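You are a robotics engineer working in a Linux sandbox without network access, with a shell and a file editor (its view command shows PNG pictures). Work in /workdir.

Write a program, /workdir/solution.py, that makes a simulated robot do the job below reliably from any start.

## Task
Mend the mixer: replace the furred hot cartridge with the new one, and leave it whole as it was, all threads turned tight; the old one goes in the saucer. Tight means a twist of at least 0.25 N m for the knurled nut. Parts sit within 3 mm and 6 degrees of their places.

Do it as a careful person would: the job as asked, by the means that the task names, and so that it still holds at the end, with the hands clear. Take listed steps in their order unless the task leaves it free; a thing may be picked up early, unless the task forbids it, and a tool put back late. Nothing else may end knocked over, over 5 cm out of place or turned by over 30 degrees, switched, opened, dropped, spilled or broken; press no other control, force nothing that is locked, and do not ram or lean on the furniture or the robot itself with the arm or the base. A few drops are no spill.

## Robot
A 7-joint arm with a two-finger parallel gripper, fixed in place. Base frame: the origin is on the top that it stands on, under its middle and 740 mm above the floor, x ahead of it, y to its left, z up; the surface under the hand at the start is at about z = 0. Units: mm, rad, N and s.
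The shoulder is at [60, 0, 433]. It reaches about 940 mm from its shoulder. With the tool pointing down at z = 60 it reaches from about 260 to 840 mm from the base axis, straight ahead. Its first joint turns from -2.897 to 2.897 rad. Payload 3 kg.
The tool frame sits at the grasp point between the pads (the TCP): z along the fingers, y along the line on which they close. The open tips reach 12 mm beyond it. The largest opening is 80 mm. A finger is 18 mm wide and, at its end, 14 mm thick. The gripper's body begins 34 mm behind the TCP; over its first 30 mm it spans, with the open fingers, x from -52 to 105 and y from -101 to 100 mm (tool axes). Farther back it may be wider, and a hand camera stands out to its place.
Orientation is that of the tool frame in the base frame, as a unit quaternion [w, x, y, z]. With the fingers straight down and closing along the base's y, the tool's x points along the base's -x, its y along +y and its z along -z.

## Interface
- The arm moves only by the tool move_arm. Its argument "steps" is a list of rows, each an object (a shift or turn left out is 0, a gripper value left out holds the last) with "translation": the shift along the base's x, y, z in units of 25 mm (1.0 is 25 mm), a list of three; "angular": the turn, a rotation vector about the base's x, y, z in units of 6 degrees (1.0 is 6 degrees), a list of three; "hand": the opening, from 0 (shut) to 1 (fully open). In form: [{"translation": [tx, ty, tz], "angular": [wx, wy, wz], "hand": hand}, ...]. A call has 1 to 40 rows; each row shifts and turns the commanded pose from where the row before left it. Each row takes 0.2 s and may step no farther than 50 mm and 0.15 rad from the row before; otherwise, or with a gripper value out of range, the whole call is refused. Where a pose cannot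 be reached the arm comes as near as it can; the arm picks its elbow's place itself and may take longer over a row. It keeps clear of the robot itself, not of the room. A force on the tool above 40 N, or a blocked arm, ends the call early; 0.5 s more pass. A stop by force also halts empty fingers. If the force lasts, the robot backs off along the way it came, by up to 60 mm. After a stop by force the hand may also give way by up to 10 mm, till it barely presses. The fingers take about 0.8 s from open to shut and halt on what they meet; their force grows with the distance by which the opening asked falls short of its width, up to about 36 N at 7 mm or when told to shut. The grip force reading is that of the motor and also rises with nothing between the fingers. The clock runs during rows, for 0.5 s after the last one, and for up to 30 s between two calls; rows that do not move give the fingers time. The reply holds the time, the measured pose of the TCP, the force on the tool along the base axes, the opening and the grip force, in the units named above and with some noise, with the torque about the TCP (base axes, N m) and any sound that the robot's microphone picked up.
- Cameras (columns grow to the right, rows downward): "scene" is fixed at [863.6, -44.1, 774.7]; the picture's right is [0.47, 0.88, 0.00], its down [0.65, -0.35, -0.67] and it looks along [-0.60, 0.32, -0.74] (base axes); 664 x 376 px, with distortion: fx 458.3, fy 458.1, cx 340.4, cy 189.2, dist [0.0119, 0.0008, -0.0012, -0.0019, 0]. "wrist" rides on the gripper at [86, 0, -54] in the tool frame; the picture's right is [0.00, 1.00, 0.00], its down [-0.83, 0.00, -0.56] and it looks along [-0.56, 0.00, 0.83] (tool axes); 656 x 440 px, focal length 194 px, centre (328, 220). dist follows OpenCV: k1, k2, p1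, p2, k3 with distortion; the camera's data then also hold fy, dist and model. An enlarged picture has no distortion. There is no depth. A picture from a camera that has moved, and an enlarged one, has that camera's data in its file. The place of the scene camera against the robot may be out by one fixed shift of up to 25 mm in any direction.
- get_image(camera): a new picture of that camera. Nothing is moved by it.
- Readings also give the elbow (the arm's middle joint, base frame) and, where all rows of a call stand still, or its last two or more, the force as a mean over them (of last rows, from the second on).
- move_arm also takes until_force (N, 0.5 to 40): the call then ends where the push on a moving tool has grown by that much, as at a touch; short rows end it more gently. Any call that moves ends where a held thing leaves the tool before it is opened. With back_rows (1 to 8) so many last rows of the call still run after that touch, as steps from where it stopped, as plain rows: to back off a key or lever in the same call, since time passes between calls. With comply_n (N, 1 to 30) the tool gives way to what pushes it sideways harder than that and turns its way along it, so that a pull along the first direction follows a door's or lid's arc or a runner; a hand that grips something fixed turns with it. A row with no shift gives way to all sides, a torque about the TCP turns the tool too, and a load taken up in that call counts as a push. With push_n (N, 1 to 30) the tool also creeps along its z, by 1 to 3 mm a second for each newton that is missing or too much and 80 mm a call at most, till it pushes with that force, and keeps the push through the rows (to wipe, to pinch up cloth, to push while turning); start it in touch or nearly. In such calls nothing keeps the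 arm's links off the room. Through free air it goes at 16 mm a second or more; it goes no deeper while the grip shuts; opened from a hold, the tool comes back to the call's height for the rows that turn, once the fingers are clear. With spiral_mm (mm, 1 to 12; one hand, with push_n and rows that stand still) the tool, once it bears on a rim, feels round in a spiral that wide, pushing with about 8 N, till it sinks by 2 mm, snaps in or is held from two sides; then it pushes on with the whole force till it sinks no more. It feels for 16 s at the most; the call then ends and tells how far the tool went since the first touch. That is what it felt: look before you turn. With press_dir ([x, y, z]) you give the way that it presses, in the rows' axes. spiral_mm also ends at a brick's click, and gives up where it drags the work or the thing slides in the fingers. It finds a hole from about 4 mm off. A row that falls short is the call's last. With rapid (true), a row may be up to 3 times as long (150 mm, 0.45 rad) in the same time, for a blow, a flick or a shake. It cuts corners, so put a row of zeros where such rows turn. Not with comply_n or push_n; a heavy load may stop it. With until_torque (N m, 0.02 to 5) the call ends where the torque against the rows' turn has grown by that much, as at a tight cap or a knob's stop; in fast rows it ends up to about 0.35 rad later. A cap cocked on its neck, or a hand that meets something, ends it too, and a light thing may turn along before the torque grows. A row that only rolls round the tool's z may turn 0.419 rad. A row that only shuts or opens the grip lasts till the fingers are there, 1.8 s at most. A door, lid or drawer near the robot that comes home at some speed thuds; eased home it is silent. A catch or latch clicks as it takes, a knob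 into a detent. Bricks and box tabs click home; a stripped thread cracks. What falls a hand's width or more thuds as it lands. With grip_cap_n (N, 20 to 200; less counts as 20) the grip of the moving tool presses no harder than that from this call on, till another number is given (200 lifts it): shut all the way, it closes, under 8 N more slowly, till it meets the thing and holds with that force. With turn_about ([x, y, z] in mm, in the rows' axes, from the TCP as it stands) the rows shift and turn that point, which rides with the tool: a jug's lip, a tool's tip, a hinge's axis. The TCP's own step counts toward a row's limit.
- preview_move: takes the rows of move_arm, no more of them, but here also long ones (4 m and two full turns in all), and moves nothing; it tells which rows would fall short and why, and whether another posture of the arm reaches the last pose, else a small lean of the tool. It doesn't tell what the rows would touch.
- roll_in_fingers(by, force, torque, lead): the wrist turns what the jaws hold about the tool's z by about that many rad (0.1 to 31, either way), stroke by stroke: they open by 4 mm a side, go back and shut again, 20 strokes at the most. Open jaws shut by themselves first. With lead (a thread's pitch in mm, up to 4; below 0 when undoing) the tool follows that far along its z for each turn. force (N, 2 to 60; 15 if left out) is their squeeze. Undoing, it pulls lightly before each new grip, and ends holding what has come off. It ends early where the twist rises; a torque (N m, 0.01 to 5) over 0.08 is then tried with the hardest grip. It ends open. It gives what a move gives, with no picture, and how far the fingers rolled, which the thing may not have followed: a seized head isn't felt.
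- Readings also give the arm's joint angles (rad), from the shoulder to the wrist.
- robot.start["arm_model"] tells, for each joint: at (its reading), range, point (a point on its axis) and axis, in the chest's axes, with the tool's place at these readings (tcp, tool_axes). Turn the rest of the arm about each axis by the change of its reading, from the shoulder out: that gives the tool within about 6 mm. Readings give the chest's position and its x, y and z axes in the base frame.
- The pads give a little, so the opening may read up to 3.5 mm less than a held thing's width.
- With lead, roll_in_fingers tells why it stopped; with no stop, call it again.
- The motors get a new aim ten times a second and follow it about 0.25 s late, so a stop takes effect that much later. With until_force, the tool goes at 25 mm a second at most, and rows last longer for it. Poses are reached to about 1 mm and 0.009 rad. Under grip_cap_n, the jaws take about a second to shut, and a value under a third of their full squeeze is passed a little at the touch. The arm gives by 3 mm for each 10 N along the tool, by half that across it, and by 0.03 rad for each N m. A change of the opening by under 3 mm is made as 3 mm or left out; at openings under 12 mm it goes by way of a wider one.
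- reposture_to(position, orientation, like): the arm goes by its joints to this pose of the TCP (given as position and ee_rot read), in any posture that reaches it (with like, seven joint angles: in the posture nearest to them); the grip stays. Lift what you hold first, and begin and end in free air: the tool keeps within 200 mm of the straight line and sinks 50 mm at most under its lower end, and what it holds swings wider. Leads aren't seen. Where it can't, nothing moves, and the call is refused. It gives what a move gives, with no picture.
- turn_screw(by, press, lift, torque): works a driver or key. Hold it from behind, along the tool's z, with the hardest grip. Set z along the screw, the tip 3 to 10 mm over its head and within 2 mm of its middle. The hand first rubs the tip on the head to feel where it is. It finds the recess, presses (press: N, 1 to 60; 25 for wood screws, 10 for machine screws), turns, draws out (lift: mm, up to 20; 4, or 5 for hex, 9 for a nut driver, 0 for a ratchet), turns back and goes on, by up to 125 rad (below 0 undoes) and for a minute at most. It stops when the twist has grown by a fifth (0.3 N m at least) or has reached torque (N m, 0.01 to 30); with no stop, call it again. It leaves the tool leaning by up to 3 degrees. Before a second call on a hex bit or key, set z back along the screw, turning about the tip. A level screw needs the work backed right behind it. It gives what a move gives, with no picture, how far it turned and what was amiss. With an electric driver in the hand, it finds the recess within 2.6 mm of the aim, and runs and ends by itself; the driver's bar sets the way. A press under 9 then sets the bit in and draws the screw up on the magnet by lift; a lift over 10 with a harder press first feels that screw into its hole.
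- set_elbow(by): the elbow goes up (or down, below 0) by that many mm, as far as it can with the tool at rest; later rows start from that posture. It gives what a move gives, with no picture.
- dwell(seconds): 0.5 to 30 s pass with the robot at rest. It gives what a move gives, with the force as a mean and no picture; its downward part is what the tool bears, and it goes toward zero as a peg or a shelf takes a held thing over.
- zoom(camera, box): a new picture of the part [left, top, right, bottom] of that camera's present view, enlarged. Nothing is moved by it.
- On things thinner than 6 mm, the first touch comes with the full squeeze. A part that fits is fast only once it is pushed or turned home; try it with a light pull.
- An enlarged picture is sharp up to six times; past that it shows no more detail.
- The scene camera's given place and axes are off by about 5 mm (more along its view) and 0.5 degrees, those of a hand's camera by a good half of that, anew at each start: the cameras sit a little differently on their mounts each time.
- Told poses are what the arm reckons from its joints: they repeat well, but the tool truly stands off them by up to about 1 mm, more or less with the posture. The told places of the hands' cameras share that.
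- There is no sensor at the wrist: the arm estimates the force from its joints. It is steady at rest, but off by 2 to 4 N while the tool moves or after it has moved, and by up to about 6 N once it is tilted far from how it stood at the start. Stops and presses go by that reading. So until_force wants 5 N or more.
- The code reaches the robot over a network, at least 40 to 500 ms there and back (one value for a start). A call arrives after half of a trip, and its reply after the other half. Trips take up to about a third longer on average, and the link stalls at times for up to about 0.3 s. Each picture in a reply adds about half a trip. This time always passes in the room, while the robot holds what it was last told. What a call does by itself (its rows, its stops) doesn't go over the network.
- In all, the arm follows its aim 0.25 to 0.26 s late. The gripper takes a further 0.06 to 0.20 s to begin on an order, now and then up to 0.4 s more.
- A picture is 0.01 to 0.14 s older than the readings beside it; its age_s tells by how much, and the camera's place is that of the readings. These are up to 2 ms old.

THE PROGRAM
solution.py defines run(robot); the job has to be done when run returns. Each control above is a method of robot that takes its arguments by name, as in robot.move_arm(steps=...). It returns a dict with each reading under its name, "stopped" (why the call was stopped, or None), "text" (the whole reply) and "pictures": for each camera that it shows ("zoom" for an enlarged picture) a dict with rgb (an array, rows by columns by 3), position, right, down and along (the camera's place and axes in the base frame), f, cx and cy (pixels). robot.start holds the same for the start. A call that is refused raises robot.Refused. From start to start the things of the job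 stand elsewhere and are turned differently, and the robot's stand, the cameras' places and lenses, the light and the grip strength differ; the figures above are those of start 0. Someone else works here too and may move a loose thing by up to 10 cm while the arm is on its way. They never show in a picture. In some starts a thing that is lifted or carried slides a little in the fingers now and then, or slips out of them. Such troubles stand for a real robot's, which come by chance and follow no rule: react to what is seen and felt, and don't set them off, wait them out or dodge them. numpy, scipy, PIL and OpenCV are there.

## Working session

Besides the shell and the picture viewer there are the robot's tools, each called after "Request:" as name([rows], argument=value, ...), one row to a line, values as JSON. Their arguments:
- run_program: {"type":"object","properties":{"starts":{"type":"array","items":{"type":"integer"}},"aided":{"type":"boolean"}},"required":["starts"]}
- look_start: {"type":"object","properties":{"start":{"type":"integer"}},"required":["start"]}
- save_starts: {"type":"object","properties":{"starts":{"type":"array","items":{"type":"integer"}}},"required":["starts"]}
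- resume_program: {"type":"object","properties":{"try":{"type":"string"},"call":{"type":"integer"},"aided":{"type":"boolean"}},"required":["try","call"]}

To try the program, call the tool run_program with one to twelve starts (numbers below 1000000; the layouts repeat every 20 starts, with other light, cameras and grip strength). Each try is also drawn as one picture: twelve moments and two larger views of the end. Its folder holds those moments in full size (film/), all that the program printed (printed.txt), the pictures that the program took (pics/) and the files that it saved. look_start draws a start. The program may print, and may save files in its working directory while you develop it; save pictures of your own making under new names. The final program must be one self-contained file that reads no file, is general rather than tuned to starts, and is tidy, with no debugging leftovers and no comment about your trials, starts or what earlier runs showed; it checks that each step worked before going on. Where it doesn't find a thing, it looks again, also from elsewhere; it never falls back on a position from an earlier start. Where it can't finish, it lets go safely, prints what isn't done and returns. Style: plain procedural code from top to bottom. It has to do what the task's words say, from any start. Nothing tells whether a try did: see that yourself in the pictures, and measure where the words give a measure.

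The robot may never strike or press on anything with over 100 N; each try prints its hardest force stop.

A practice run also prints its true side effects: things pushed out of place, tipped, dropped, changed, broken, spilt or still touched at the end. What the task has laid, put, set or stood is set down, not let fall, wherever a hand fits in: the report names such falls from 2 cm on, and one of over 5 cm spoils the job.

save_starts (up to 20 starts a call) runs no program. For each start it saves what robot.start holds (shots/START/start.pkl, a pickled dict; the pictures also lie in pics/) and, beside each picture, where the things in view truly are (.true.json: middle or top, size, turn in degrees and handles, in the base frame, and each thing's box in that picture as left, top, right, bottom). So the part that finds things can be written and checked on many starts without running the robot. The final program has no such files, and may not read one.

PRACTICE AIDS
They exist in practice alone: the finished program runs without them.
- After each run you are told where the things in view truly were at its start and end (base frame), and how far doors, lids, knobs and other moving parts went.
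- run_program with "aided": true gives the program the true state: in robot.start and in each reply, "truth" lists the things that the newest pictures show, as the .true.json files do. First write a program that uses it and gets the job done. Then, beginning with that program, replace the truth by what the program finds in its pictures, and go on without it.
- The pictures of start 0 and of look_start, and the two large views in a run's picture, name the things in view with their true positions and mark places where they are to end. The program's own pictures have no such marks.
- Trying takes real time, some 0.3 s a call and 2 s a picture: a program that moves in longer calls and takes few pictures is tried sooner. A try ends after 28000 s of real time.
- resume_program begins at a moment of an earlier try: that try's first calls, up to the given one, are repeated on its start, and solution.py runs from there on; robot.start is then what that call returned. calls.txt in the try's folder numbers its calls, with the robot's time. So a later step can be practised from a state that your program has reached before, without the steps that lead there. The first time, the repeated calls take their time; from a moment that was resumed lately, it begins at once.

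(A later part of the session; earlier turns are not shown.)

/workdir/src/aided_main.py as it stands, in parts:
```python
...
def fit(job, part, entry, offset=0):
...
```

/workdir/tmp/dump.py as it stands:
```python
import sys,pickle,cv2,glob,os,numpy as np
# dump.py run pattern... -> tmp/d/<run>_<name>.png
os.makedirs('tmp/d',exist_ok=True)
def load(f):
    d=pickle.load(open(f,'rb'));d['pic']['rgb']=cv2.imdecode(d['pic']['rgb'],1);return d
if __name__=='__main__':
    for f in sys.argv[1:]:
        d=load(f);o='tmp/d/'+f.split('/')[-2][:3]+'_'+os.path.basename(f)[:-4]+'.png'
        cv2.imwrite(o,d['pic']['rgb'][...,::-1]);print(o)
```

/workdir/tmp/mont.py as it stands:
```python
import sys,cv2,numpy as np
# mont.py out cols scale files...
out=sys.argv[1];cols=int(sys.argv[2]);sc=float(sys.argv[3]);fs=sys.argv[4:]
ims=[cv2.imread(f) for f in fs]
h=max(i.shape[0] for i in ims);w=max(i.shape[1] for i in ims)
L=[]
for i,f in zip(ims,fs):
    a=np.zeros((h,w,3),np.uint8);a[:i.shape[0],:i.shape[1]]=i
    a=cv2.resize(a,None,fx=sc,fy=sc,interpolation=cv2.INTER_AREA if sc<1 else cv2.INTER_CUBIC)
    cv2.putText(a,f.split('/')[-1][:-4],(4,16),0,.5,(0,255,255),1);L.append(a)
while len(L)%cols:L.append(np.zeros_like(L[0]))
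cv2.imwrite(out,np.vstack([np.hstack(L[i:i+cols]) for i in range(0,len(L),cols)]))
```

View /workdir/tmp/m.png

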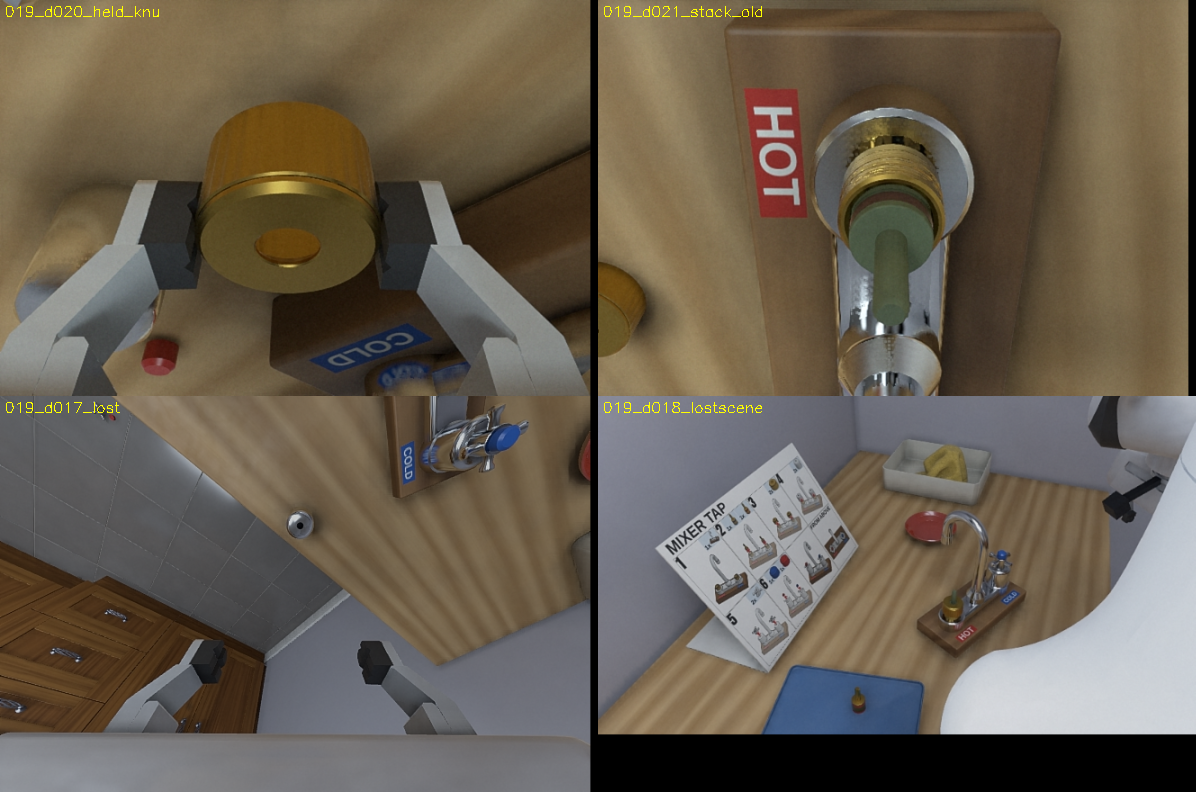

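```bash
cd /workdir && python tmp/mont.py tmp/m.png 2 1 runs/019_start19/film/0{6,7}*.png runs/019_start19/film/{09,10}*.png
```

```text
(no output)
```

View /workdir/tmp/m.png

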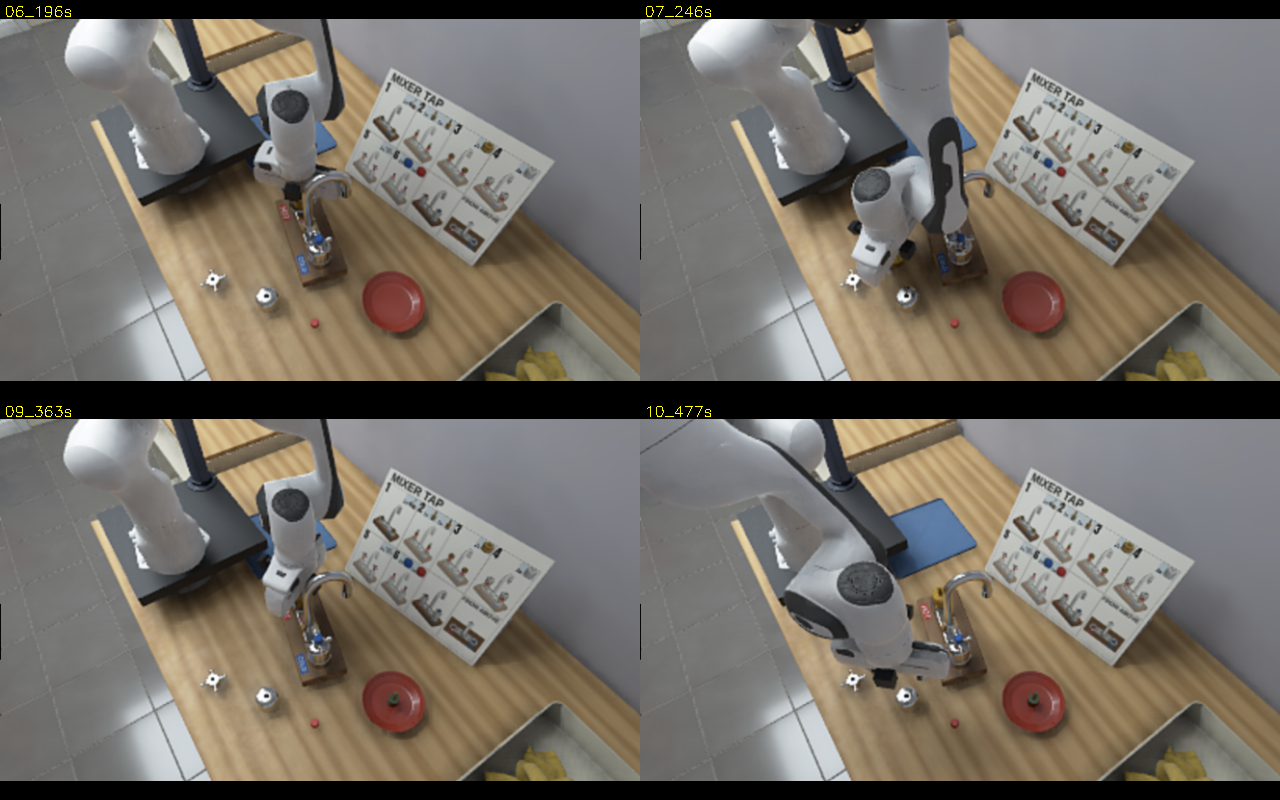

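```bash
cd /workdir && cat > tmp/kin.py <<'E'
import pickle,numpy as np
from scipy.spatial.transform import Rotation as R
from scipy.optimize import least_squares
m=pickle.load(open('/workdir/shots/0/start.pkl','rb'))['arm_model']
C=np.array([0,0,433.])
def fk(q):
    Rm=np.eye(3);t=np.zeros(3);pts=[];ax=[]
    for i in range(7):
        p=Rm@np.array(m['point'][i])+t;a=Rm@np.array(m['axis'][i]);a/=np.linalg.norm(a)
        pts.append(p+C);ax.append(a)
        Q=R.from_rotvec(a*(q[i]-m['at'][i])).as_matrix();Rm=Q@Rm;t=Q@(t-p)+p
    return Rm@np.array(m['tcp'])+t+C,Rm@np.array(m['tool_axes']).T,np.array(pts),np.array(ax)
if __name__=='__main__':
  for z in (15,35,60,90,115,140,175,225,300,400,480):
    o=[]
    for r in range(200,340,2):
        f=lambda x:np.r_[fk([0,x[0],0,x[1],0,x[2],0])[0][[0,2]]-[60+r,z],100*fk([0,x[0],0,x[1],0,x[2],0])[1][0,2]]
        s=least_squares(f,[0,2.6,.9],bounds=([-1.72,.11,-.575],[1.72,3.036,3.12]))
        if s.cost<.01:print(z,'rmin',r,np.round(s.x,2),np.round(fk([0,s.x[0],0,s.x[1],0,s.x[2],0])[2][[3,5]]).tolist());break
E
python tmp/kin.py
```

```text
15 rmin 236 [ 0.82  2.9  -0.57] [[347.0, -0.0, 589.0], [208.0, 0.0, 222.0]]
35 rmin 224 [ 0.74  2.97 -0.57] [[335.0, -0.0, 609.0], [196.0, 0.0, 242.0]]
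60 rmin 222 [ 0.62  3.03 -0.51] [[311.0, -0.0, 642.0], [194.0, 0.0, 267.0]]
90 rmin 252 [ 0.42  3.04 -0.31] [[264.0, -0.0, 688.0], [224.0, 0.0, 297.0]]
115 rmin 270 [ 0.28  3.03 -0.17] [[226.0, -0.0, 714.0], [242.0, 0.0, 322.0]]
140 rmin 284 [ 0.15  3.03 -0.04] [[187.0, -0.0, 734.0], [256.0, 0.0, 347.0]]
175 rmin 296 [-0.03  3.03  0.14] [[134.0, -0.0, 751.0], [268.0, 0.0, 382.0]]
225 rmin 302 [-0.26  3.03  0.37] [[57.0, -0.0, 760.0], [274.0, 0.0, 432.0]]
300 rmin 288 [-0.62  3.03  0.73] [[-58.0, -0.0, 738.0], [260.0, 0.0, 507.0]]
400 rmin 212 [-1.22  3.03  1.33] [[-209.0, -0.0, 619.0], [184.0, 0.0, 607.0]]
480 rmin 200 [-1.25  2.84  1.55] [[-213.0, -0.0, 612.0], [172.0, 0.0, 687.0]]
```

```bash
cd /workdir && for s in 8 0 19; do echo start $s; grep "inhand" runs/019_start$s/printed.txt | grep -v "done\|tight" | sed -E 's/^ *([0-9]+) (index |cross |knurled |)([a-z]+) (cartridge |)([a-zA-Z]+).*inhand \[ *(.*)\] tilt ([0-9]+).*/\3 \5 [\6] \7/' | tr -s ' ' | tr '\n' ';' | cut -c1-1500; echo; done
```

```text
start 8
button gripped [-0. -0.4 9.7] 0;button lifted [-0.7 -0.1 9.1] 0;button carried [-0. -0.2 9.3] 0;button down [-0.2 -0.2 9.3] 0;head gripped [-0.6 -0.4 1.7] 0;head lifted [-0.2 0. 2.1] 0;head carried [0.1 0.4 5.4] 0;head down [-0.1 -0.7 5.4] 0;shroud gripped [-0.1 0.3 13.1] 0;shroud lifted [-0.3 -0.4 13.3] 0;shroud LOST [10.6 8. 282.9] 0;nut gripped [0.1 -0.3 9.3] 0;nut lifted [-0. 0.5 10.9] 0;nut carried [0.1 0.2 9.8] 0;nut down [0.2 0.2 9.9] 0;old gripped [-0. 0.2 23.7] 0;old lifted [-0.6 -0.4 23.6] 0;old lean [-0.1 0.3 24.9] 15;old miss [0.8 0.6 24.2] 14;new picked [0.1 0.2 26.3] 0;new raised [0.3 -0. 25.8] 0;new over [-0.4 0.3 25.9] 0;new in [0. -0.4 26.3] 1;nut picked [-0. 0.2 9.4] 0;nut raised [0.3 0.1 9.3] 0;nut over [-0.1 -0.3 10.2] 0;nut in [-0.4 0.6 10.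 ] 0;shroud picked [-0.1 -0.3 12.6] 0;shroud raised [-0.5 -0.4 12.6] 0;shroud over [-0.9 0.2 13.3] 0;shroud in [-0.4 -0.8 13.4] 0;head picked [2.000e-01 3.000e-01 4.617e+02] 0;head picked [-0.9 0.5 461.3] 0;head picked [-4.3 -1.5 460.6] 0;

start 0
button gripped [1.2 -0.5 8.7] 0;button lifted [0.6 -0.4 8.4] 0;button carried [0.5 0.5 9.7] 0;button down [0.7 1. 8.9] 0;head gripped [-0.1 -0.8 1.2] 0;head lifted [-0.4 -0.9 1.1] 0;head carried [-0.1 0. 1. ] 0;head down [-0.2 0.6 1.3] 0;shroud gripped [-0.2 -0.3 12.9] 0;shroud lifted [-0.4 -0.6 13. ] 0;shroud carried [-0.8 -0.3 13.3] 0;shroud down [-0.8 -0. 13. ] 0;nut gripped [0.2 -0.6 9.7] 0;nut lifted [0.5 0.4 8.4] 0;nut carried [0.9 0.2 9.2] 0;nut down [1.1 0.5 8.9] 0;old gripped [-0.6 -0.7 24.1] 0;old lifted [-0.6 -0.5 23.6] 0;old lean [0.1 0.2 24.8] 0;old miss [0.5 -0.1 24.4] 0;new picked [-0.3 -0.2 26. ] 0;new raised [0. 0.1 26. ] 0;new over [-0.5 -0.3 26.6] 0;new in [-0.7 -1.3 26.2] 0;nut picked [-0.5 -0.1 9.7] 0;nut raised [-0.6 0.2 9.5] 0;nut over [-1.3 -0.7 10. ] 0;nut in [0.1 -0.7 10.7] 0;shroud picked [1. -1. 13.7] 0;shroud raised [0.9 -0.1 13.2] 0;shroud over [-0.3 -0.8 14.6] 0;shroud in [-0.2 -0.6 14.2] 0;head picked [-0.4 0. 1.3] 0;head raised [-0.4 -0.1 1.6] 0;head over [-1.2 -0.7 1.3] 0;head in [-0.2 -0.7 1.9] 0;button picked [-0.3 0.4 7.6] 0;button raised [-0.2 -0.2 8.3] 0;button over [-1.5 -0.8 7.9] 0;button in [-0.9 -0.2 7.8] 0;

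start 19
button gripped [0.2 0.1 8.3] 0;button lifted [-0.3 0.5 8.1] 0;button carried [0. 0.2 7.7] 0;button down [-0.4 -0.2 8. ] 0;head gripped [0.1 -0.2 1.1] 0;head lifted [-0.4 0.6 1. ] 0;head carried [0.6 -0.4 1.3] 0;head down [-0.1 0. 1. ] 0;shroud gripped [0.7 0.1 12.7] 0;shroud lifted [-0.2 0.6 13.3] 0;shroud carried [0.3 -0.3 12.9] 0;shroud down [0.1 -0.3 12.9] 0;nut gripped [0.6 -0.1 9. ] 0;nut lifted [1.7 0.4 9.4] 0;nut carried [1.1 0. 9.7] 1;nut down [2. -0.3 10. ] 0;old gripped [-1.1 0.6 23.8] 0;old lifted [-1.3 0.1 23.7] 0;old lean [-1.2 0.5 23.5] 0;old miss [-0.2 -0.1 23.9] 0;new picked [-0.2 0.3 26.2] 0;new raised [-0.2 0.8 25.8] 0;new over [-0.2 -0.1 26.3] 0;new in [0.8 0. 25.8] 1;nut picked [-0.6 0.2 9.5] 0;nut raised [-0.9 0.6 9.7] 0;nut over [-0.8 0. 9.6] 0;nut in [-0.4 -0.4 9.9] 0;shroud picked [-0.3 0.6 12.5] 0;shroud raised [0.2 0.4 12.5] 0;shroud over [0.3 -0.1 12.3] 0;shroud in [0.2 0.2 12.5] 0;head picked [-0.3 0.5 1.1] 0;head raised [0. 0.5 1.4] 0;head over [0.5 0.5 1.1] 0;head in [0.7 0. 1.2] 0;button picked [0.1 0.9 8.2] 1;button raised [0.2 -0.1 8.6] 1;button over [1. -0.2 7.7] 1;button in [1. 0.2 8.3] 0;
```

```bash
cd /workdir && python tmp/mont.py tmp/m.png 4 .56 $(python tmp/dump.py runs/019_start0/d*hover_*.pkl runs/019_start0/d*far_{knu,shr,cro}.pkl runs/019_start0/d*over_{new,knu,shr,cro}.pkl | awk '!a[$0]++' | head -16)
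```

```text
(no output)
```

View /workdir/tmp/m.png

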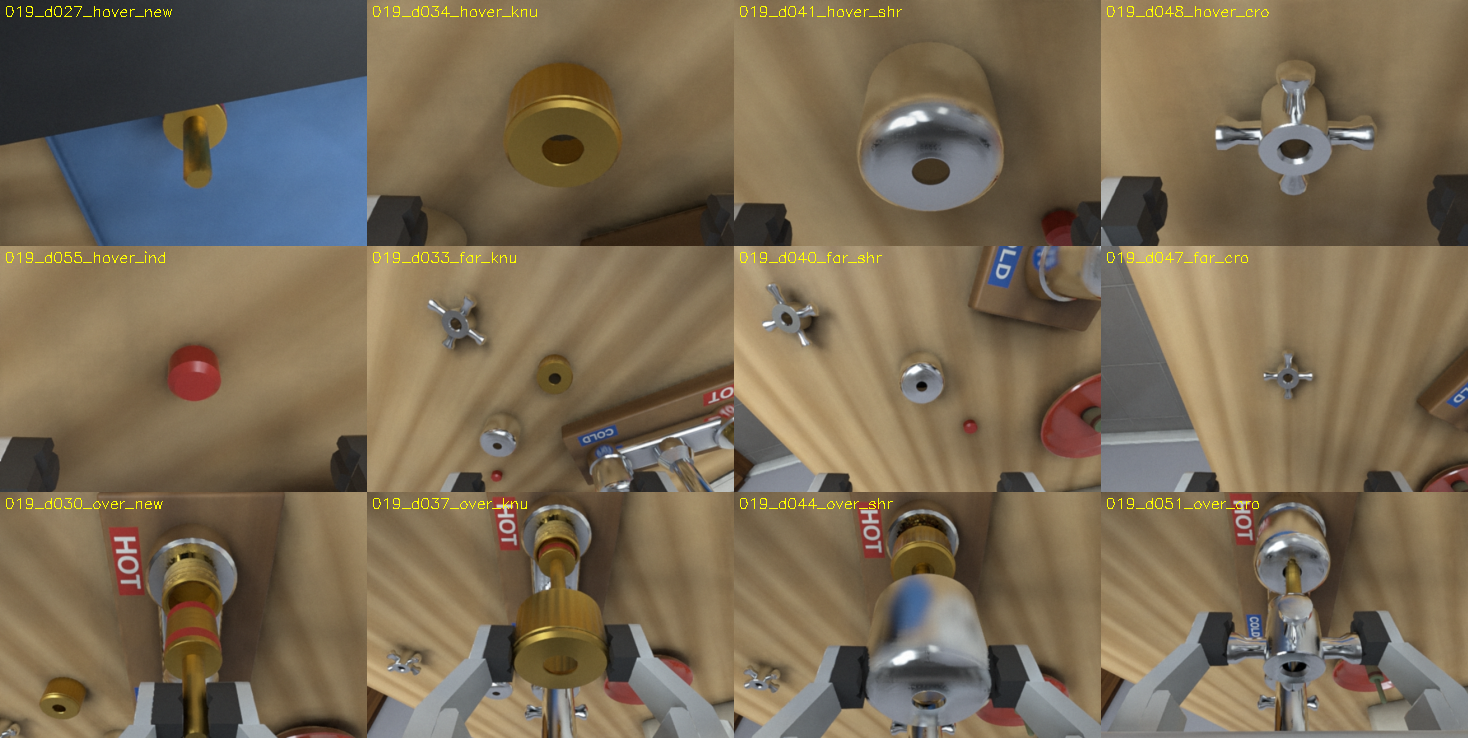

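```bash
cd /workdir && python - <<'E'
import pickle,numpy as np,cv2
from scipy.spatial.transform import Rotation as R
for s in range(20):
    d=pickle.load(open(f'shots/{s}/start.pkl','rb'));w=d['pictures']['wrist']
    A=R.from_quat(np.roll(d['ee_rot'],-1)).as_matrix()
    if s<3 or s>17:print(s,np.round(A.T@(np.array(w['position'])-d['position']),1),np.round(A.T@w['along'],3),w['f'],w['cx'],w['cy'],w['rgb'].shape,[k for k in w if k not in('rgb','position','right','down','along','f','cx','cy')])
print({(pickle.load(open(f'shots/{s}/start.pkl','rb'))['pictures']['wrist']['f']) for s in range(20)})
import sys;sys.path.insert(0,'tmp');from dump import load
z=load('runs/019_start0/d034_hover_knu.pkl');print({k:v for k,v in z['pic'].items() if k!='rgb'})
z=load('runs/019_start0/d035_hoverwide.pkl');print({k:v for k,v in z['pic'].items() if k!='rgb'})
E
python tmp/mont.py tmp/m.png 5 .45 $(for s in $(seq 0 19); do cp shots/$s/pics/000_wrist.png tmp/d/w$s.png; echo tmp/d/w$s.png; done)
```

```text
0 [ 85.9   0.3 -54.2] [-0.564 -0.     0.826] 193.6 328.0 220.0 (440, 656, 3) ['age_s']
1 [ 86.8  -0.6 -54.3] [-0.561  0.     0.828] 193.6 328.0 220.0 (440, 656, 3) ['age_s']
2 [ 85.5  -0.1 -54.2] [-0.562  0.001  0.827] 193.6 328.0 220.0 (440, 656, 3) ['age_s']
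18 [ 85.7   0.2 -54.2] [-0.564 -0.001  0.826] 193.6 328.0 220.0 (440, 656, 3) ['age_s']
19 [ 86.6  -0.6 -54.2] [-0.563  0.001  0.827] 193.6 328.0 220.0 (440, 656, 3) ['age_s']
{193.6}
{'position': array([310.4,  40.3, 114.6]), 'right': array([-0.582 ,  0.8132, -0.0012]), 'down': array([0.6724, 0.482 , 0.5617]), 'along': array([ 0.4573,  0.3261, -0.8274]), 'f': 649.2, 'cx': 328.0, 'cy': 153.6, 'age_s': 0.032}
{'position': array([310.5,  40.3, 114.6]), 'right': array([-0.5821,  0.8132, -0.0012]), 'down': array([0.6723, 0.482 , 0.5619]), 'along': array([ 0.4575,  0.3263, -0.8273]), 'f': 193.6, 'cx': 328.0, 'cy': 220.0, 'age_s': 0.018}
```

View /workdir/tmp/m.png

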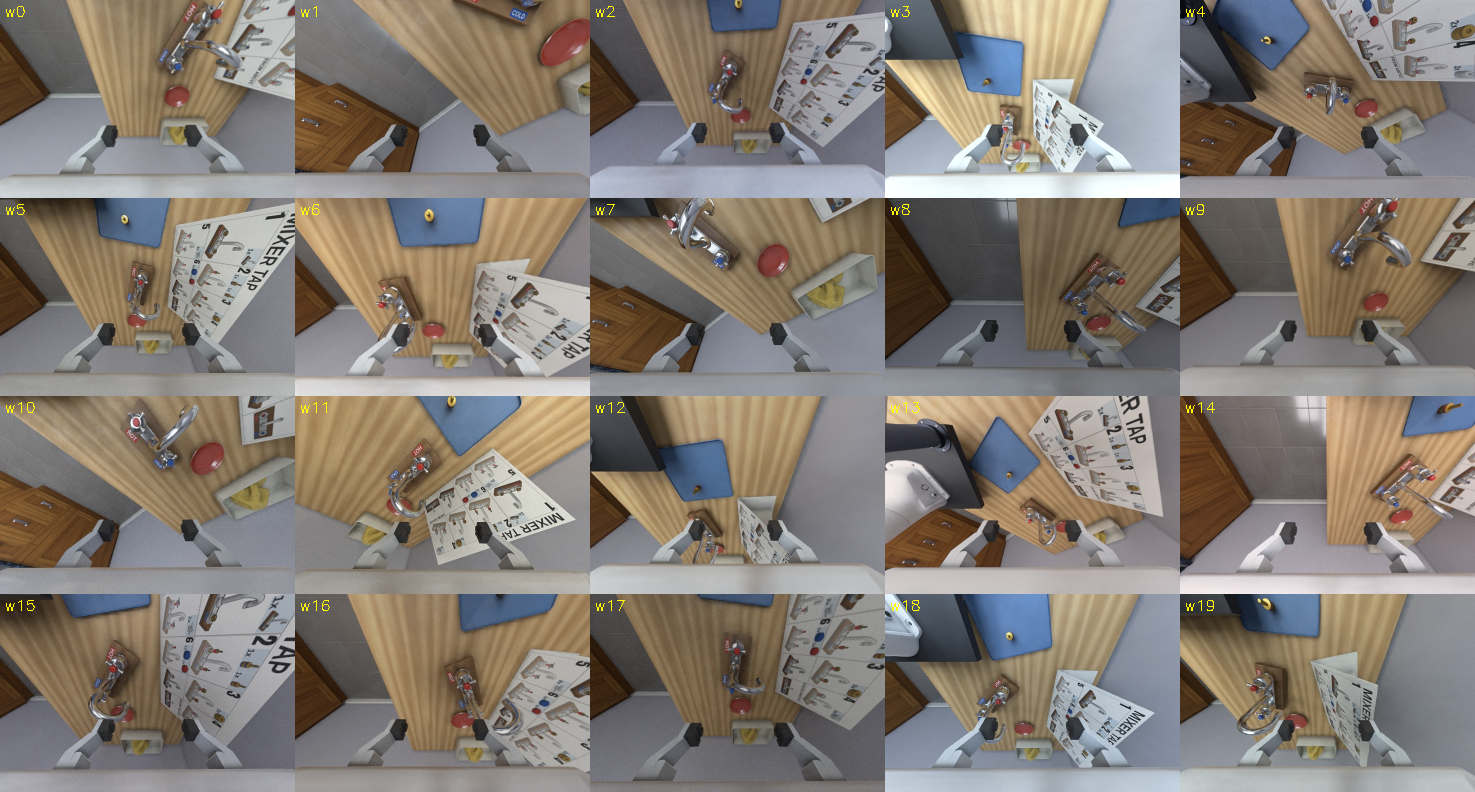

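```bash
cd /workdir && python - <<'E'
import pickle,numpy as np,cv2,sys
sys.path.insert(0,'tmp');from dump import load
for s in range(20):
    im=pickle.load(open(f'shots/{s}/start.pkl','rb'))['pictures']['wrist']['rgb'].astype(float)
    w=np.median(im[400:435,200:456].reshape(-1,3),0)
    r,g,b=im[:270].reshape(-1,3).T+1
    m=(r>g*1.05)&(r<g*1.4)&(g>b*1.2)&(g<b*1.9)&(g>60)
    wood=np.median(np.c_[r,g,b][m],0)
    n=wood/w*w.mean()
    print(s,w,wood,'raw',np.round(np.log(wood[:2]/wood[1:]),2),'wb',np.round(np.log(n[:2]/n[1:]),2),round(wood[1]/w[1],2))
import glob
for f in sorted(glob.glob('runs/019_start0/d*mix.pkl'))[:12]:
    im=load(f)['pic']['rgb'];print(np.median(im[400:435,200:456].reshape(-1,3),0),end='')
E
```

```text
0 [186. 191. 193.] [150. 129.  97.] raw [0.15 0.29] wb [0.18 0.3 ] 0.68
1 [148. 147. 151.] [146. 124.  94.] raw [0.16 0.28] wb [0.16 0.3 ] 0.84
2 [169. 177. 196.] [133. 112.  88.] raw [0.17 0.24] wb [0.22 0.34] 0.63
3 [238. 248. 252.] [212. 189. 145.] raw [0.11 0.27] wb [0.16 0.28] 0.76
4 [154. 152. 158.] [137. 115.  89.] raw [0.18 0.26] wb [0.16 0.3 ] 0.76
5 [157. 156. 153.] [147. 123.  89.] raw [0.18 0.32] wb [0.17 0.3 ] 0.79
6 [206. 204. 202.] [172. 142. 104.] raw [0.19 0.31] wb [0.18 0.3 ] 0.7
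7 [149. 152. 159.] [140. 121.  91.] raw [0.15 0.28] wb [0.17 0.33] 0.8
8 [127. 131. 137.] [114.  97.  74.] raw [0.16 0.27] wb [0.19 0.32] 0.74
9 [160. 160. 158.] [138. 112.  80.] raw [0.21 0.34] wb [0.21 0.32] 0.7
10 [153. 154. 158.] [144. 124.  94.] raw [0.15 0.28] wb [0.16 0.3 ] 0.81
11 [157. 154. 147.] [167. 139.  99.] raw [0.18 0.34] wb [0.16 0.29] 0.9
12 [183. 184. 185.] [170. 143. 106.] raw [0.17 0.3 ] wb [0.18 0.3 ] 0.78
13 [195. 189. 189.] [175. 143. 107.] raw [0.2  0.29] wb [0.17 0.29] 0.76
14 [216. 209. 211.] [185. 148. 110.] raw [0.22 0.3 ] wb [0.19 0.31] 0.71
15 [153. 151. 155.] [127. 105.  79.] raw [0.19 0.28] wb [0.18 0.31] 0.7
16 [152. 148. 145.] [153. 126.  92.] raw [0.19 0.31] wb [0.17 0.29] 0.85
17 [111. 108. 111.] [117.  98.  72.] raw [0.18 0.31] wb [0.15 0.34] 0.91
18 [177. 188. 198.] [155. 139. 109.] raw [0.11 0.24] wb [0.17 0.29] 0.74
19 [175. 179. 179.] [152. 131.  95.] raw [0.15 0.32] wb [0.17 0.32] 0.73
[180. 185. 187.][169. 170. 170.][157. 158. 158.][152. 153. 153.][165. 167. 167.][173. 175. 175.][155. 157. 157.][166. 168. 168.][166. 167. 167.][158. 160. 161.][163. 165. 165.]
```

```bash
cd /workdir
cat > src/a_head.py <<'E'
"""Replace the hot cartridge of the mixer tap. Units: mm, degrees, N."""
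from types import SimpleNamespace

import cv2
import numpy as np
from scipy.optimize import least_squares
from scipy.spatial.transform import Rotation

UP = np.array([0.0, 0.0, 1.0])
SHOULDER = np.array([60.0, 0.0])
STAND = (np.array([-195, -140]), np.array([153, 207]))
STAND_TOP = 100.0
BOARD = (np.array([-45, -45]), np.array([195, 45]))
BOARD_TOP = 28.0
LABEL_SIZE = np.array([42.0, 16.0])
SEAT_TOP = 80.0
STEM_TOP = 122.0
NUT_PITCH = 1.45


def drum(radius, low, high):
    return radius, low * UP, high * UP


ARMS = [(radius, np.array([near * x, near * y, 12]), np.array([far * x, far * y, 12]))
        for x, y in ((1, 0), (0, 1), (-1, 0), (0, -1)) for radius, near, far in ((4, 13, 21), (5.5, 25, 27))]
CARTRIDGE = [drum(12, 0, 28), drum(4.5, 28, 59)]

# seat: height of the foot when fitted; grip: TCP above the foot; width: between the pads;
# drums: the cylinders that give the outline; face: radius and height of a ring in the part's colour.
BUTTON = SimpleNamespace(name="index button", radius=9.5, height=13, seat=123, grip=14.8, width=19,
                         drums=[drum(9.5, 0, 11)], colour="red", face=(6, 13))
HEAD = SimpleNamespace(name="cross head", radius=29, height=24, seat=100, grip=13.5, width=58,
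                       drums=[drum(12.5, 12, 24), drum(6, 24, 24), *ARMS], colour="chrome", face=(9.5, 24))
SHROUD = SimpleNamespace(name="shroud", radius=25, height=42, seat=58, grip=34, width=50,
                         drums=[drum(24.5, 0, 35), drum(6.2, 42, 42)], colour="chrome", face=(13, 42))
NUT = SimpleNamespace(name="knurled nut", radius=20.5, height=24, seat=69, grip=21.5, width=41,
                      drums=[drum(20.5, 0, 22.5), drum(6.7, 24, 24)], colour="brass", face=(14, 24))
OLD = SimpleNamespace(name="old cartridge", radius=12, height=60, seat=62, grip=54, width=9,
                      drums=CARTRIDGE, colour="green", face=(9, 28))
NEW = SimpleNamespace(name="new cartridge", radius=12, height=60, seat=62, grip=56, width=9,
                      drums=CARTRIDGE, colour="brass", face=(9, 28))
SAUCER = SimpleNamespace(name="saucer", radius=70, height=24, drums=[drum(70, 23, 23)], colour="red", face=(55, 12))


class Trouble(Exception):
    """A step that could not be done."""


# ---------------------------------------------------------------- geometry

def spin(yaw):
    return Rotation.from_euler("z", yaw, degrees=True).as_matrix()


def unit(vector):
    return vector / (np.linalg.norm(vector) + 1e-9)


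def azimuth(point):
    return np.degrees(np.arctan2(point[1] - SHOULDER[1], point[0] - SHOULDER[0]))


def reach(point):
    return np.linalg.norm(np.asarray(point)[:2] - SHOULDER)


def polar(distance, angle):
    return SHOULDER + distance * spin(angle)[:2, 0]


def wrap(angle, period=360.0):
    return (angle + period / 2) % period - period / 2


def ring(radius, height, count):
    angles = np.linspace(0, 2 * np.pi, count, endpoint=False)
    return np.c_[radius * np.cos(angles), radius * np.sin(angles), np.full(count, height)]


def square(half, step):
    """Level shifts that fill a square."""
    ticks = np.arange(-half, half + step / 2, step)
    return np.array([(x, y, 0.0) for y in ticks for x in ticks])


def box_distance(points, low, high):
    outside = np.maximum(low - points, points - high)
    return np.linalg.norm(np.maximum(outside, 0), axis=-1) + np.minimum(outside.max(axis=-1), 0)


def tool_axes(yaw, lean=(0.0, 0.0)):
    """Fingers down, turned by yaw; lean is the horizontal way, in degrees, that they point."""
    tilt = Rotation.from_rotvec([lean[1], -lean[0], 0.0], degrees=True).as_matrix()
    return tilt @ spin(yaw) @ np.diag([-1.0, 1.0, -1.0])


def on_mixer(job, x, y, z):
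    """A place given from the hot valve, x toward the cold one and y along the spout."""
    return np.array([*job.hot, 0.0]) + spin(job.mixer_yaw) @ [x, y, z]


def from_mixer(job, points):
    return (points[..., :2] - job.hot) @ spin(job.mixer_yaw)[:2, :2]
E
cat > src/c_vision.py <<'E'


# ---------------------------------------------------------------- pictures

def prepared(picture, mount):
    """A wrist picture with its colour masks, and with the camera where it truly sits."""
    tones = np.log(cv2.GaussianBlur(picture["rgb"].astype(np.float32), (0, 0), 0.8) + 10)
    warm, yellow = tones[..., 0] - tones[..., 1], tones[..., 1] - tones[..., 2]
    colours = {"red": (warm > 0.5) & (yellow < 0.3),
               "blue": warm + yellow < -0.35,
               "brass": (yellow > 0.56) & (warm > 0) & (warm < 0.6),
               "green": (warm < -0.03) & (yellow > 0.1),
               "chrome": (np.abs(warm) < 0.15) & (np.abs(yellow + 0.04) < 0.17) & (tones[..., 1] > 4),
               "wood": (warm > 0.04) & (warm < 0.33) & (yellow > 0.16) & (yellow < 0.5)}
    view = SimpleNamespace(told=picture, tones=tones, colours={name: mask.astype(np.float32) for name, mask in colours.items()})
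    return mounted(view, mount)


def mounted(view, mount):
    told = np.array([view.told["right"], view.told["down"], view.told["along"]]).T
    view.eye = view.told["position"] + told @ mount[:3]
    view.axes = told @ Rotation.from_rotvec(mount[3:], degrees=True).as_matrix()
    return view


def project(view, points):
    local = (points - view.eye) @ view.axes
    return view.told["f"] * local[..., :2] / np.maximum(local[..., 2:], 1e-3) + [view.told["cx"], view.told["cy"]]


def unproject(view, pixel, height):
    ray = view.axes @ [pixel[0] - view.told["cx"], pixel[1] - view.told["cy"], view.told["f"]]
    return view.eye + ray * (height - view.eye[2]) / min(ray[2], -1e-3)


def sample(view, layer, points):
    """A layer of the picture at a two-dimensional array of points."""
    return cv2.remap(layer, (project(view, points) - 0.5).astype(np.float32), None, cv2.INTER_LINEAR,
                     borderMode=cv2.BORDER_REPLICATE if layer.ndim == 3 else cv2.BORDER_CONSTANT)


def look(job):
    return prepared(job.robot.get_image(camera="wrist")["pictures"]["wrist"], job.mount)


def look_at(job, point, half):
    """An enlarged picture of what lies within half of the point."""
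    lens = job.lens
    local = (job.axes.T @ (point - job.tcp) - lens.eye) @ lens.axes
    size = np.array(lens.told["rgb"].shape[1::-1])
    middle = np.clip(project(lens, job.axes.T @ (point - job.tcp)), 0, size)
    span = np.minimum(half * lens.told["f"] / max(local[2], 20) * size / size[1], size / 2)
    middle = np.clip(middle, span, size - span)
    box = [float(edge) for edge in (*(middle - span), *(middle + span))]
    return prepared(job.robot.zoom(camera="wrist", box=box)["pictures"]["zoom"], job.mount)


def blobs(view, colour, height):
    """The middle and the area of each patch of a colour, taken to lie at this height."""
    count, _, stats, middles = cv2.connectedComponentsWithStats(view.colours[colour].astype(np.uint8))
    found = []
    for pixels, middle in zip(stats[1:count, cv2.CC_STAT_AREA], middles[1:] + 0.5):
        here, right, below = (unproject(view, middle + step, height) for step in ((0, 0), (1, 0), (0, 1)))
        if pixels >= 4 and reach(here) < 1100:
            found.append((here, pixels * np.linalg.norm(np.cross(right - here, below - here))))
    return found


# ---------------------------------------------------------------- matching outlines

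def outline(part, axes, toward):
    """Points on the edges that a part shows from a direction, each with the way across and along its edge."""
    edges = []
    for radius, start, end in part.drums:
        start, end = axes @ start, axes @ end
        axis = unit(end - start) if np.any(end != start) else axes[:, 2]
        if axis @ toward < 0 and np.any(end != start):
            start, end, axis = end, start, -axis
        side = unit(np.cross(axis, toward + 1e-3))
        front = np.cross(side, axis)
        count = int(np.clip(2.5 * radius, 12, 48)) if np.any(end != start) else 36
        for x, y, _ in ring(1, 0, count):
            across = x * side + y * front
            if axis @ toward > 0.2:
                edges.append((end + radius * across, across, np.cross(axis, across)))
            if y > 0.1 and np.linalg.norm(end - start) > 10:
                edges.append((start + radius * across, across, np.cross(axis, across)))
        length = np.linalg.norm(end - start) * (front @ toward)
        for share in np.linspace(0.1, 0.9, int(length / 2.5)):
            edges += [(start + share * (end - start) + sign * radius * side, sign * side, axis) for sign in (-1, 1)]
    return np.array(edges).transpose(1, 0, 2)


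def edge_scores(view, edges, places, width):
    """How clearly the edges show, from 0 to 1, with their origin at each of the places."""
    points, across, along = edges
    points = places[:, None] + points

    def contrast(way):
        return np.linalg.norm(sample(view, view.tones, points + width * way) - sample(view, view.tones, points - width * way), axis=-1)
    strength = np.maximum(contrast(across) - contrast(along), 0)
    return np.mean(strength / (strength + 0.15), axis=1)


def best_place(view, edges, start, half, finest=0.15):
    """The place on the level of start, within half of it, at which the edges show best, and how well."""
    step = half / 8
    while True:
        places = start + square(half, step)
        scores = edge_scores(view, edges, places, max(0.8 * step, 1.5 * np.linalg.norm(start - view.eye) / view.told["f"]))
        start = places[np.argmax(scores)]
        if step <= finest:
            return start, scores.max()
        half, step = 1.5 * step, step * 0.375


def match(view, part, foot, axes, half):
    """The foot of a part near the given one, the clearness of its edges and the share of its colour."""
    middle = foot + axes[:, 2] * part.height / 2
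    foot, score = best_place(view, outline(part, axes, unit(view.eye - middle)), foot, half)
    face = foot + ring(*part.face, 24) @ axes.T
    return foot, score, sample(view, view.colours[part.colour], face[None]).mean()


def label_edges(yaw):
    edges = []
    for long, short in ((0, 1), (1, 0)):
        along, across = np.eye(3)[long], np.eye(3)[short]
        edges += [(share * LABEL_SIZE[long] * along + sign * LABEL_SIZE[short] / 2 * across, sign * across, along)
                  for share in np.linspace(-0.45, 0.45, 16) for sign in (-1, 1)]
    return (np.array(edges) @ spin(yaw).T).transpose(1, 0, 2)


def match_label(view, middle, yaw, half):
    """The middle and the turn of the HOT label near the given ones, and the clearness of its edges."""
    for turns in ((-6, -3, 0, 3, 6), (-2, -1, 0, 1, 2), (-0.6, -0.3, 0, 0.3, 0.6)):
        fits = [(*best_place(view, label_edges(yaw + turn), middle, half), yaw + turn) for turn in turns]
        middle, score, yaw = max(fits, key=lambda fit: fit[1])
        half = 1.0
    return middle, yaw, score
E
cat > tmp/v.py <<'E'
import sys,glob,pickle,time
sys.path.insert(0,'/workdir/tmp');from dump import load
for f in('a_head','c_vision'):exec(open(f'/workdir/src/{f}.py').read())
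def draw(view,pts,name,col=(0,255,0),im=None):
    im=view.told['rgb'][...,::-1].copy() if im is None else im
    for u in project(view,pts):cv2.circle(im,tuple(((u-.5)*16).astype(int)),20,col,-1,cv2.LINE_AA,4)
    cv2.imwrite(f'/workdir/tmp/d/{name}.png',im);return im
def tr(d,n):return [t for t in d['truth'] if t['name']==n]
def mixer(d):
    m=tr(d,'spare mixer tap')[0];return SimpleNamespace(mixer_yaw=m['yaw'],hot=np.array(m['centre'][:2])+spin(m['yaw'])[:2,:2]@[-75,-23.7])
E
cat > tmp/t1.py <<'E'
exec(open('/workdir/tmp/v.py').read())
# ortho view of the label
d=load('runs/019_start0/d009_stack_ind.pkl');v=prepared(d['pic'],np.zeros(6));j=mixer(d)
g=np.array([[on_mixer(j,x,y,28) for x in np.arange(-60,60,.25)] for y in np.arange(-60,0,.25)])
m=sample(v,v.colours['red'],g)>.5
n,l,st,c=cv2.connectedComponentsWithStats(m.astype(np.uint8));k=1+np.argmax(st[1:,4]);print(st[k,:4]/4-[60,60,0,0])
E
python tmp/t1.py
```

```text
[-21.75 -47.5   52.    19.  ]
```

```bash
cd /workdir && cat > tmp/t2.py <<'E'
exec(open('/workdir/tmp/v.py').read())
def offsets(v,edges,place,R=1.5):
    p,a,t=edges;s=np.linspace(-R,R,41)
    prof=sample(v,v.tones,place+p[:,None]+s[None,:,None]*a[:,None])
    g=np.linalg.norm(prof[:,4:]-prof[:,:-4],axis=-1)**2
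    k=g.argmax(1);w=g*(np.abs(np.arange(37)-k[:,None])<5)
    o=(w*s[2:-2]).sum(1)/(w.sum(1)+1e-9)
    return project(v,place+p+o[:,None]*a),g.max(1)
for run in('019_start0','019_start8','019_start19','016_start0','019_start7'):
    fs=sorted(glob.glob(f'runs/{run}/d00*.pkl'))
    D=[load(f) for f in fs];j=mixer(D[1])
    B=[d for d in D if d['tag'] in('cal','stack_ind','calboard')];L=[d for d in D if d['tag'] in('stack_ind','calboard')]
    for d in B:d['v']=prepared(d['pic'],np.zeros(6))
    mount=np.zeros(6);hot=np.array([*j.hot,123.]);yaw=j.mixer_yaw;lz=30;lab=on_mixer(j,3,-36,lz);LABEL_SIZE[:]=50,18
    for it in range(3):
        obs=[]
        for d in B:
            v=mounted(d['v'],mount);f,s,c=match(v,BUTTON,hot,np.eye(3),6)
            obs.append((v,project(v,f+[0,0,11])))
        cor=[]
        for d in L:
            v=d['v'];n,l,st,c=cv2.connectedComponentsWithStats(v.colours['red'].astype(np.uint8));k=1+np.argmin(np.linalg.norm(c[1:]-project(v,lab),axis=1)+1e3*(st[1:,4]<300))
            ct=max(cv2.findContours((l==k).astype(np.uint8),0,1)[0],key=len)[:,0]+.5
            g=np.array([unproject(v,u,lz) for u in ct]);(cx,cy),(w,h),a=cv2.minAreaRect(g[:,:2].astype(np.float32))
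            cor.append((v,project(v,np.array([cx,cy,lz])),max(w,h),min(w,h)))
        def res(x):
            a=np.array([unproject(mounted(v,x[:6]),u,134) for v,u in obs]);b=np.array([unproject(mounted(v,x[:6]),u,x[6]) for v,u,_,_ in cor])
            res.o=a,b
            return np.r_[(a-a.mean(0)).ravel()/.2,(b-b.mean(0)).ravel()/.2,x[:3]/2,x[3:6]/.25,(x[6]-30)/10]
        x=least_squares(res,np.r_[mount,lz]).x;mount=x[:6];lz=x[6];res(x);a,b=res.o;hot[:2]=a.mean(0)[:2];lab=b.mean(0)
    print(run,np.round(x,2),'hot',np.round(hot[:2],1),tr(D[1],'hot index button')[0]['centre'],'rms',np.round((a-a.mean(0)).std(),2),'label',np.round((lab-hot)@spin(yaw),1)[:2],[np.round(c[2:],1) for c in cor],round(s,2))
E
python tmp/t2.py
```

```text
019_start0 [-3.500e+00 -6.000e-01  6.900e-01  5.000e-02 -1.000e-02  9.000e-02
  3.924e+01] hot [299.5 290.6] [299.0, 290.0, 129.0] rms 0.13 label [ -0.9 -40. ] [array([48.7, 17.5]), array([8., 6.])] 0.59
019_start8 [ 1.82  2.89  1.44 -0.1  -0.1  -0.12 40.14] hot [508.4 207.9] [508.0, 208.0, 129.0] rms 0.32 label [ -0.9 -39.5] [array([48.2, 17.5]), array([8.2, 6.3])] 0.53
019_start19 [ 1.62 -2.2  -3.48  0.12 -0.   -0.04 39.21] hot [341.9 194.4] [342.0, 195.0, 129.0] rms 0.12 label [ -1.  -39.8] [array([48.1, 17.6]), array([7.9, 6.6])] 0.6
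016_start0 [-3.700e+00 -5.000e-01  8.700e-01 -0.000e+00 -2.000e-02  1.000e-01
  3.982e+01] hot [299.5 290.4] [299.0, 290.0, 129.0] rms 0.18 label [ -1.1 -39.9] [array([48.1, 17.5]), array([7.8, 6. ])] 0.61
019_start7 [ 1.22 -0.04 -0.2   0.19 -0.09 -0.11 33.01] hot [169.3 281.5] [169.0, 282.0, 129.0] rms 0.19 label [  0.6 -41.9] [array([49.6, 18. ]), array([8.5, 6.5])] 0.58
```

```bash
cd /workdir && sed -i 's/k=1+np.argmin(np.linalg.norm(c\[1:\]-project(v,lab),axis=1)+1e3\*(st\[1:,4\]<300))/k=1+np.argmax(st[1:,4]*(np.linalg.norm(c[1:]-project(v,lab),axis=1)<40))/; s/^def offsets/np.set_printoptions(suppress=True)\ndef offsets/' tmp/t2.py && python tmp/t2.py; cat > tmp/t3.py <<'E'
exec(open('/workdir/tmp/v.py').read())
ims=[]
for f in ['019_start0/d005_calboard','019_start8/d009_stack_ind','019_start19/d002_survey1','019_start8/d002_survey1']:
    d=load(f'runs/{f}.pkl');v=prepared(d['pic'],np.zeros(6));o=np.zeros_like(d['pic']['rgb'])
    for n,c in dict(wood=(60,90,120),chrome=(200,200,200),red=(0,0,255),blue=(255,0,0),brass=(0,255,255),green=(0,255,0)).items():o[v.colours[n]>0]=c
    ims.append(o)
cv2.imwrite('tmp/m.png',np.vstack([np.hstack(ims[:2]),np.hstack(ims[2:])]))
E
python tmp/t3.py
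```

```text
019_start0 [-3.26  0.11  1.26  0.22  0.01  0.1  35.06] hot [299.8 290.8] [299.0, 290.0, 129.0] rms 0.19 label [  0.2 -40.6] [array([49.6, 17.8]), array([49.7, 17.9])] 0.6
019_start8 [ 1.89  3.02  1.55 -0.03 -0.14 -0.15 33.46] hot [508.4 207.9] [508.0, 208.0, 129.0] rms 0.32 label [  1.  -40.8] [array([49.5, 18. ]), array([49.6, 18.3])] 0.53
019_start19 [ 1.88 -2.03 -4.57  0.21 -0.02 -0.08 34.94] hot [341.7 194.7] [342.0, 195.0, 129.0] rms 0.16 label [  0.1 -40.9] [array([49.1, 18. ]), array([49.5, 18. ])] 0.59
016_start0 [-3.61 -0.33  1.01  0.07 -0.07  0.06 34.64] hot [299.5 290.3] [299.0, 290.0, 129.0] rms 0.17 label [  0.5 -40.9] [array([49. , 17.9]), array([49.6, 17.9])] 0.61
019_start7 [ 1.16  0.7   0.59  0.44 -0.09 -0.1  26.53] hot [169.3 281.6] [169.0, 282.0, 129.0] rms 0.35 label [  1.9 -43.2] [array([50.7, 18.5]), array([51.4, 18.6])] 0.58
```

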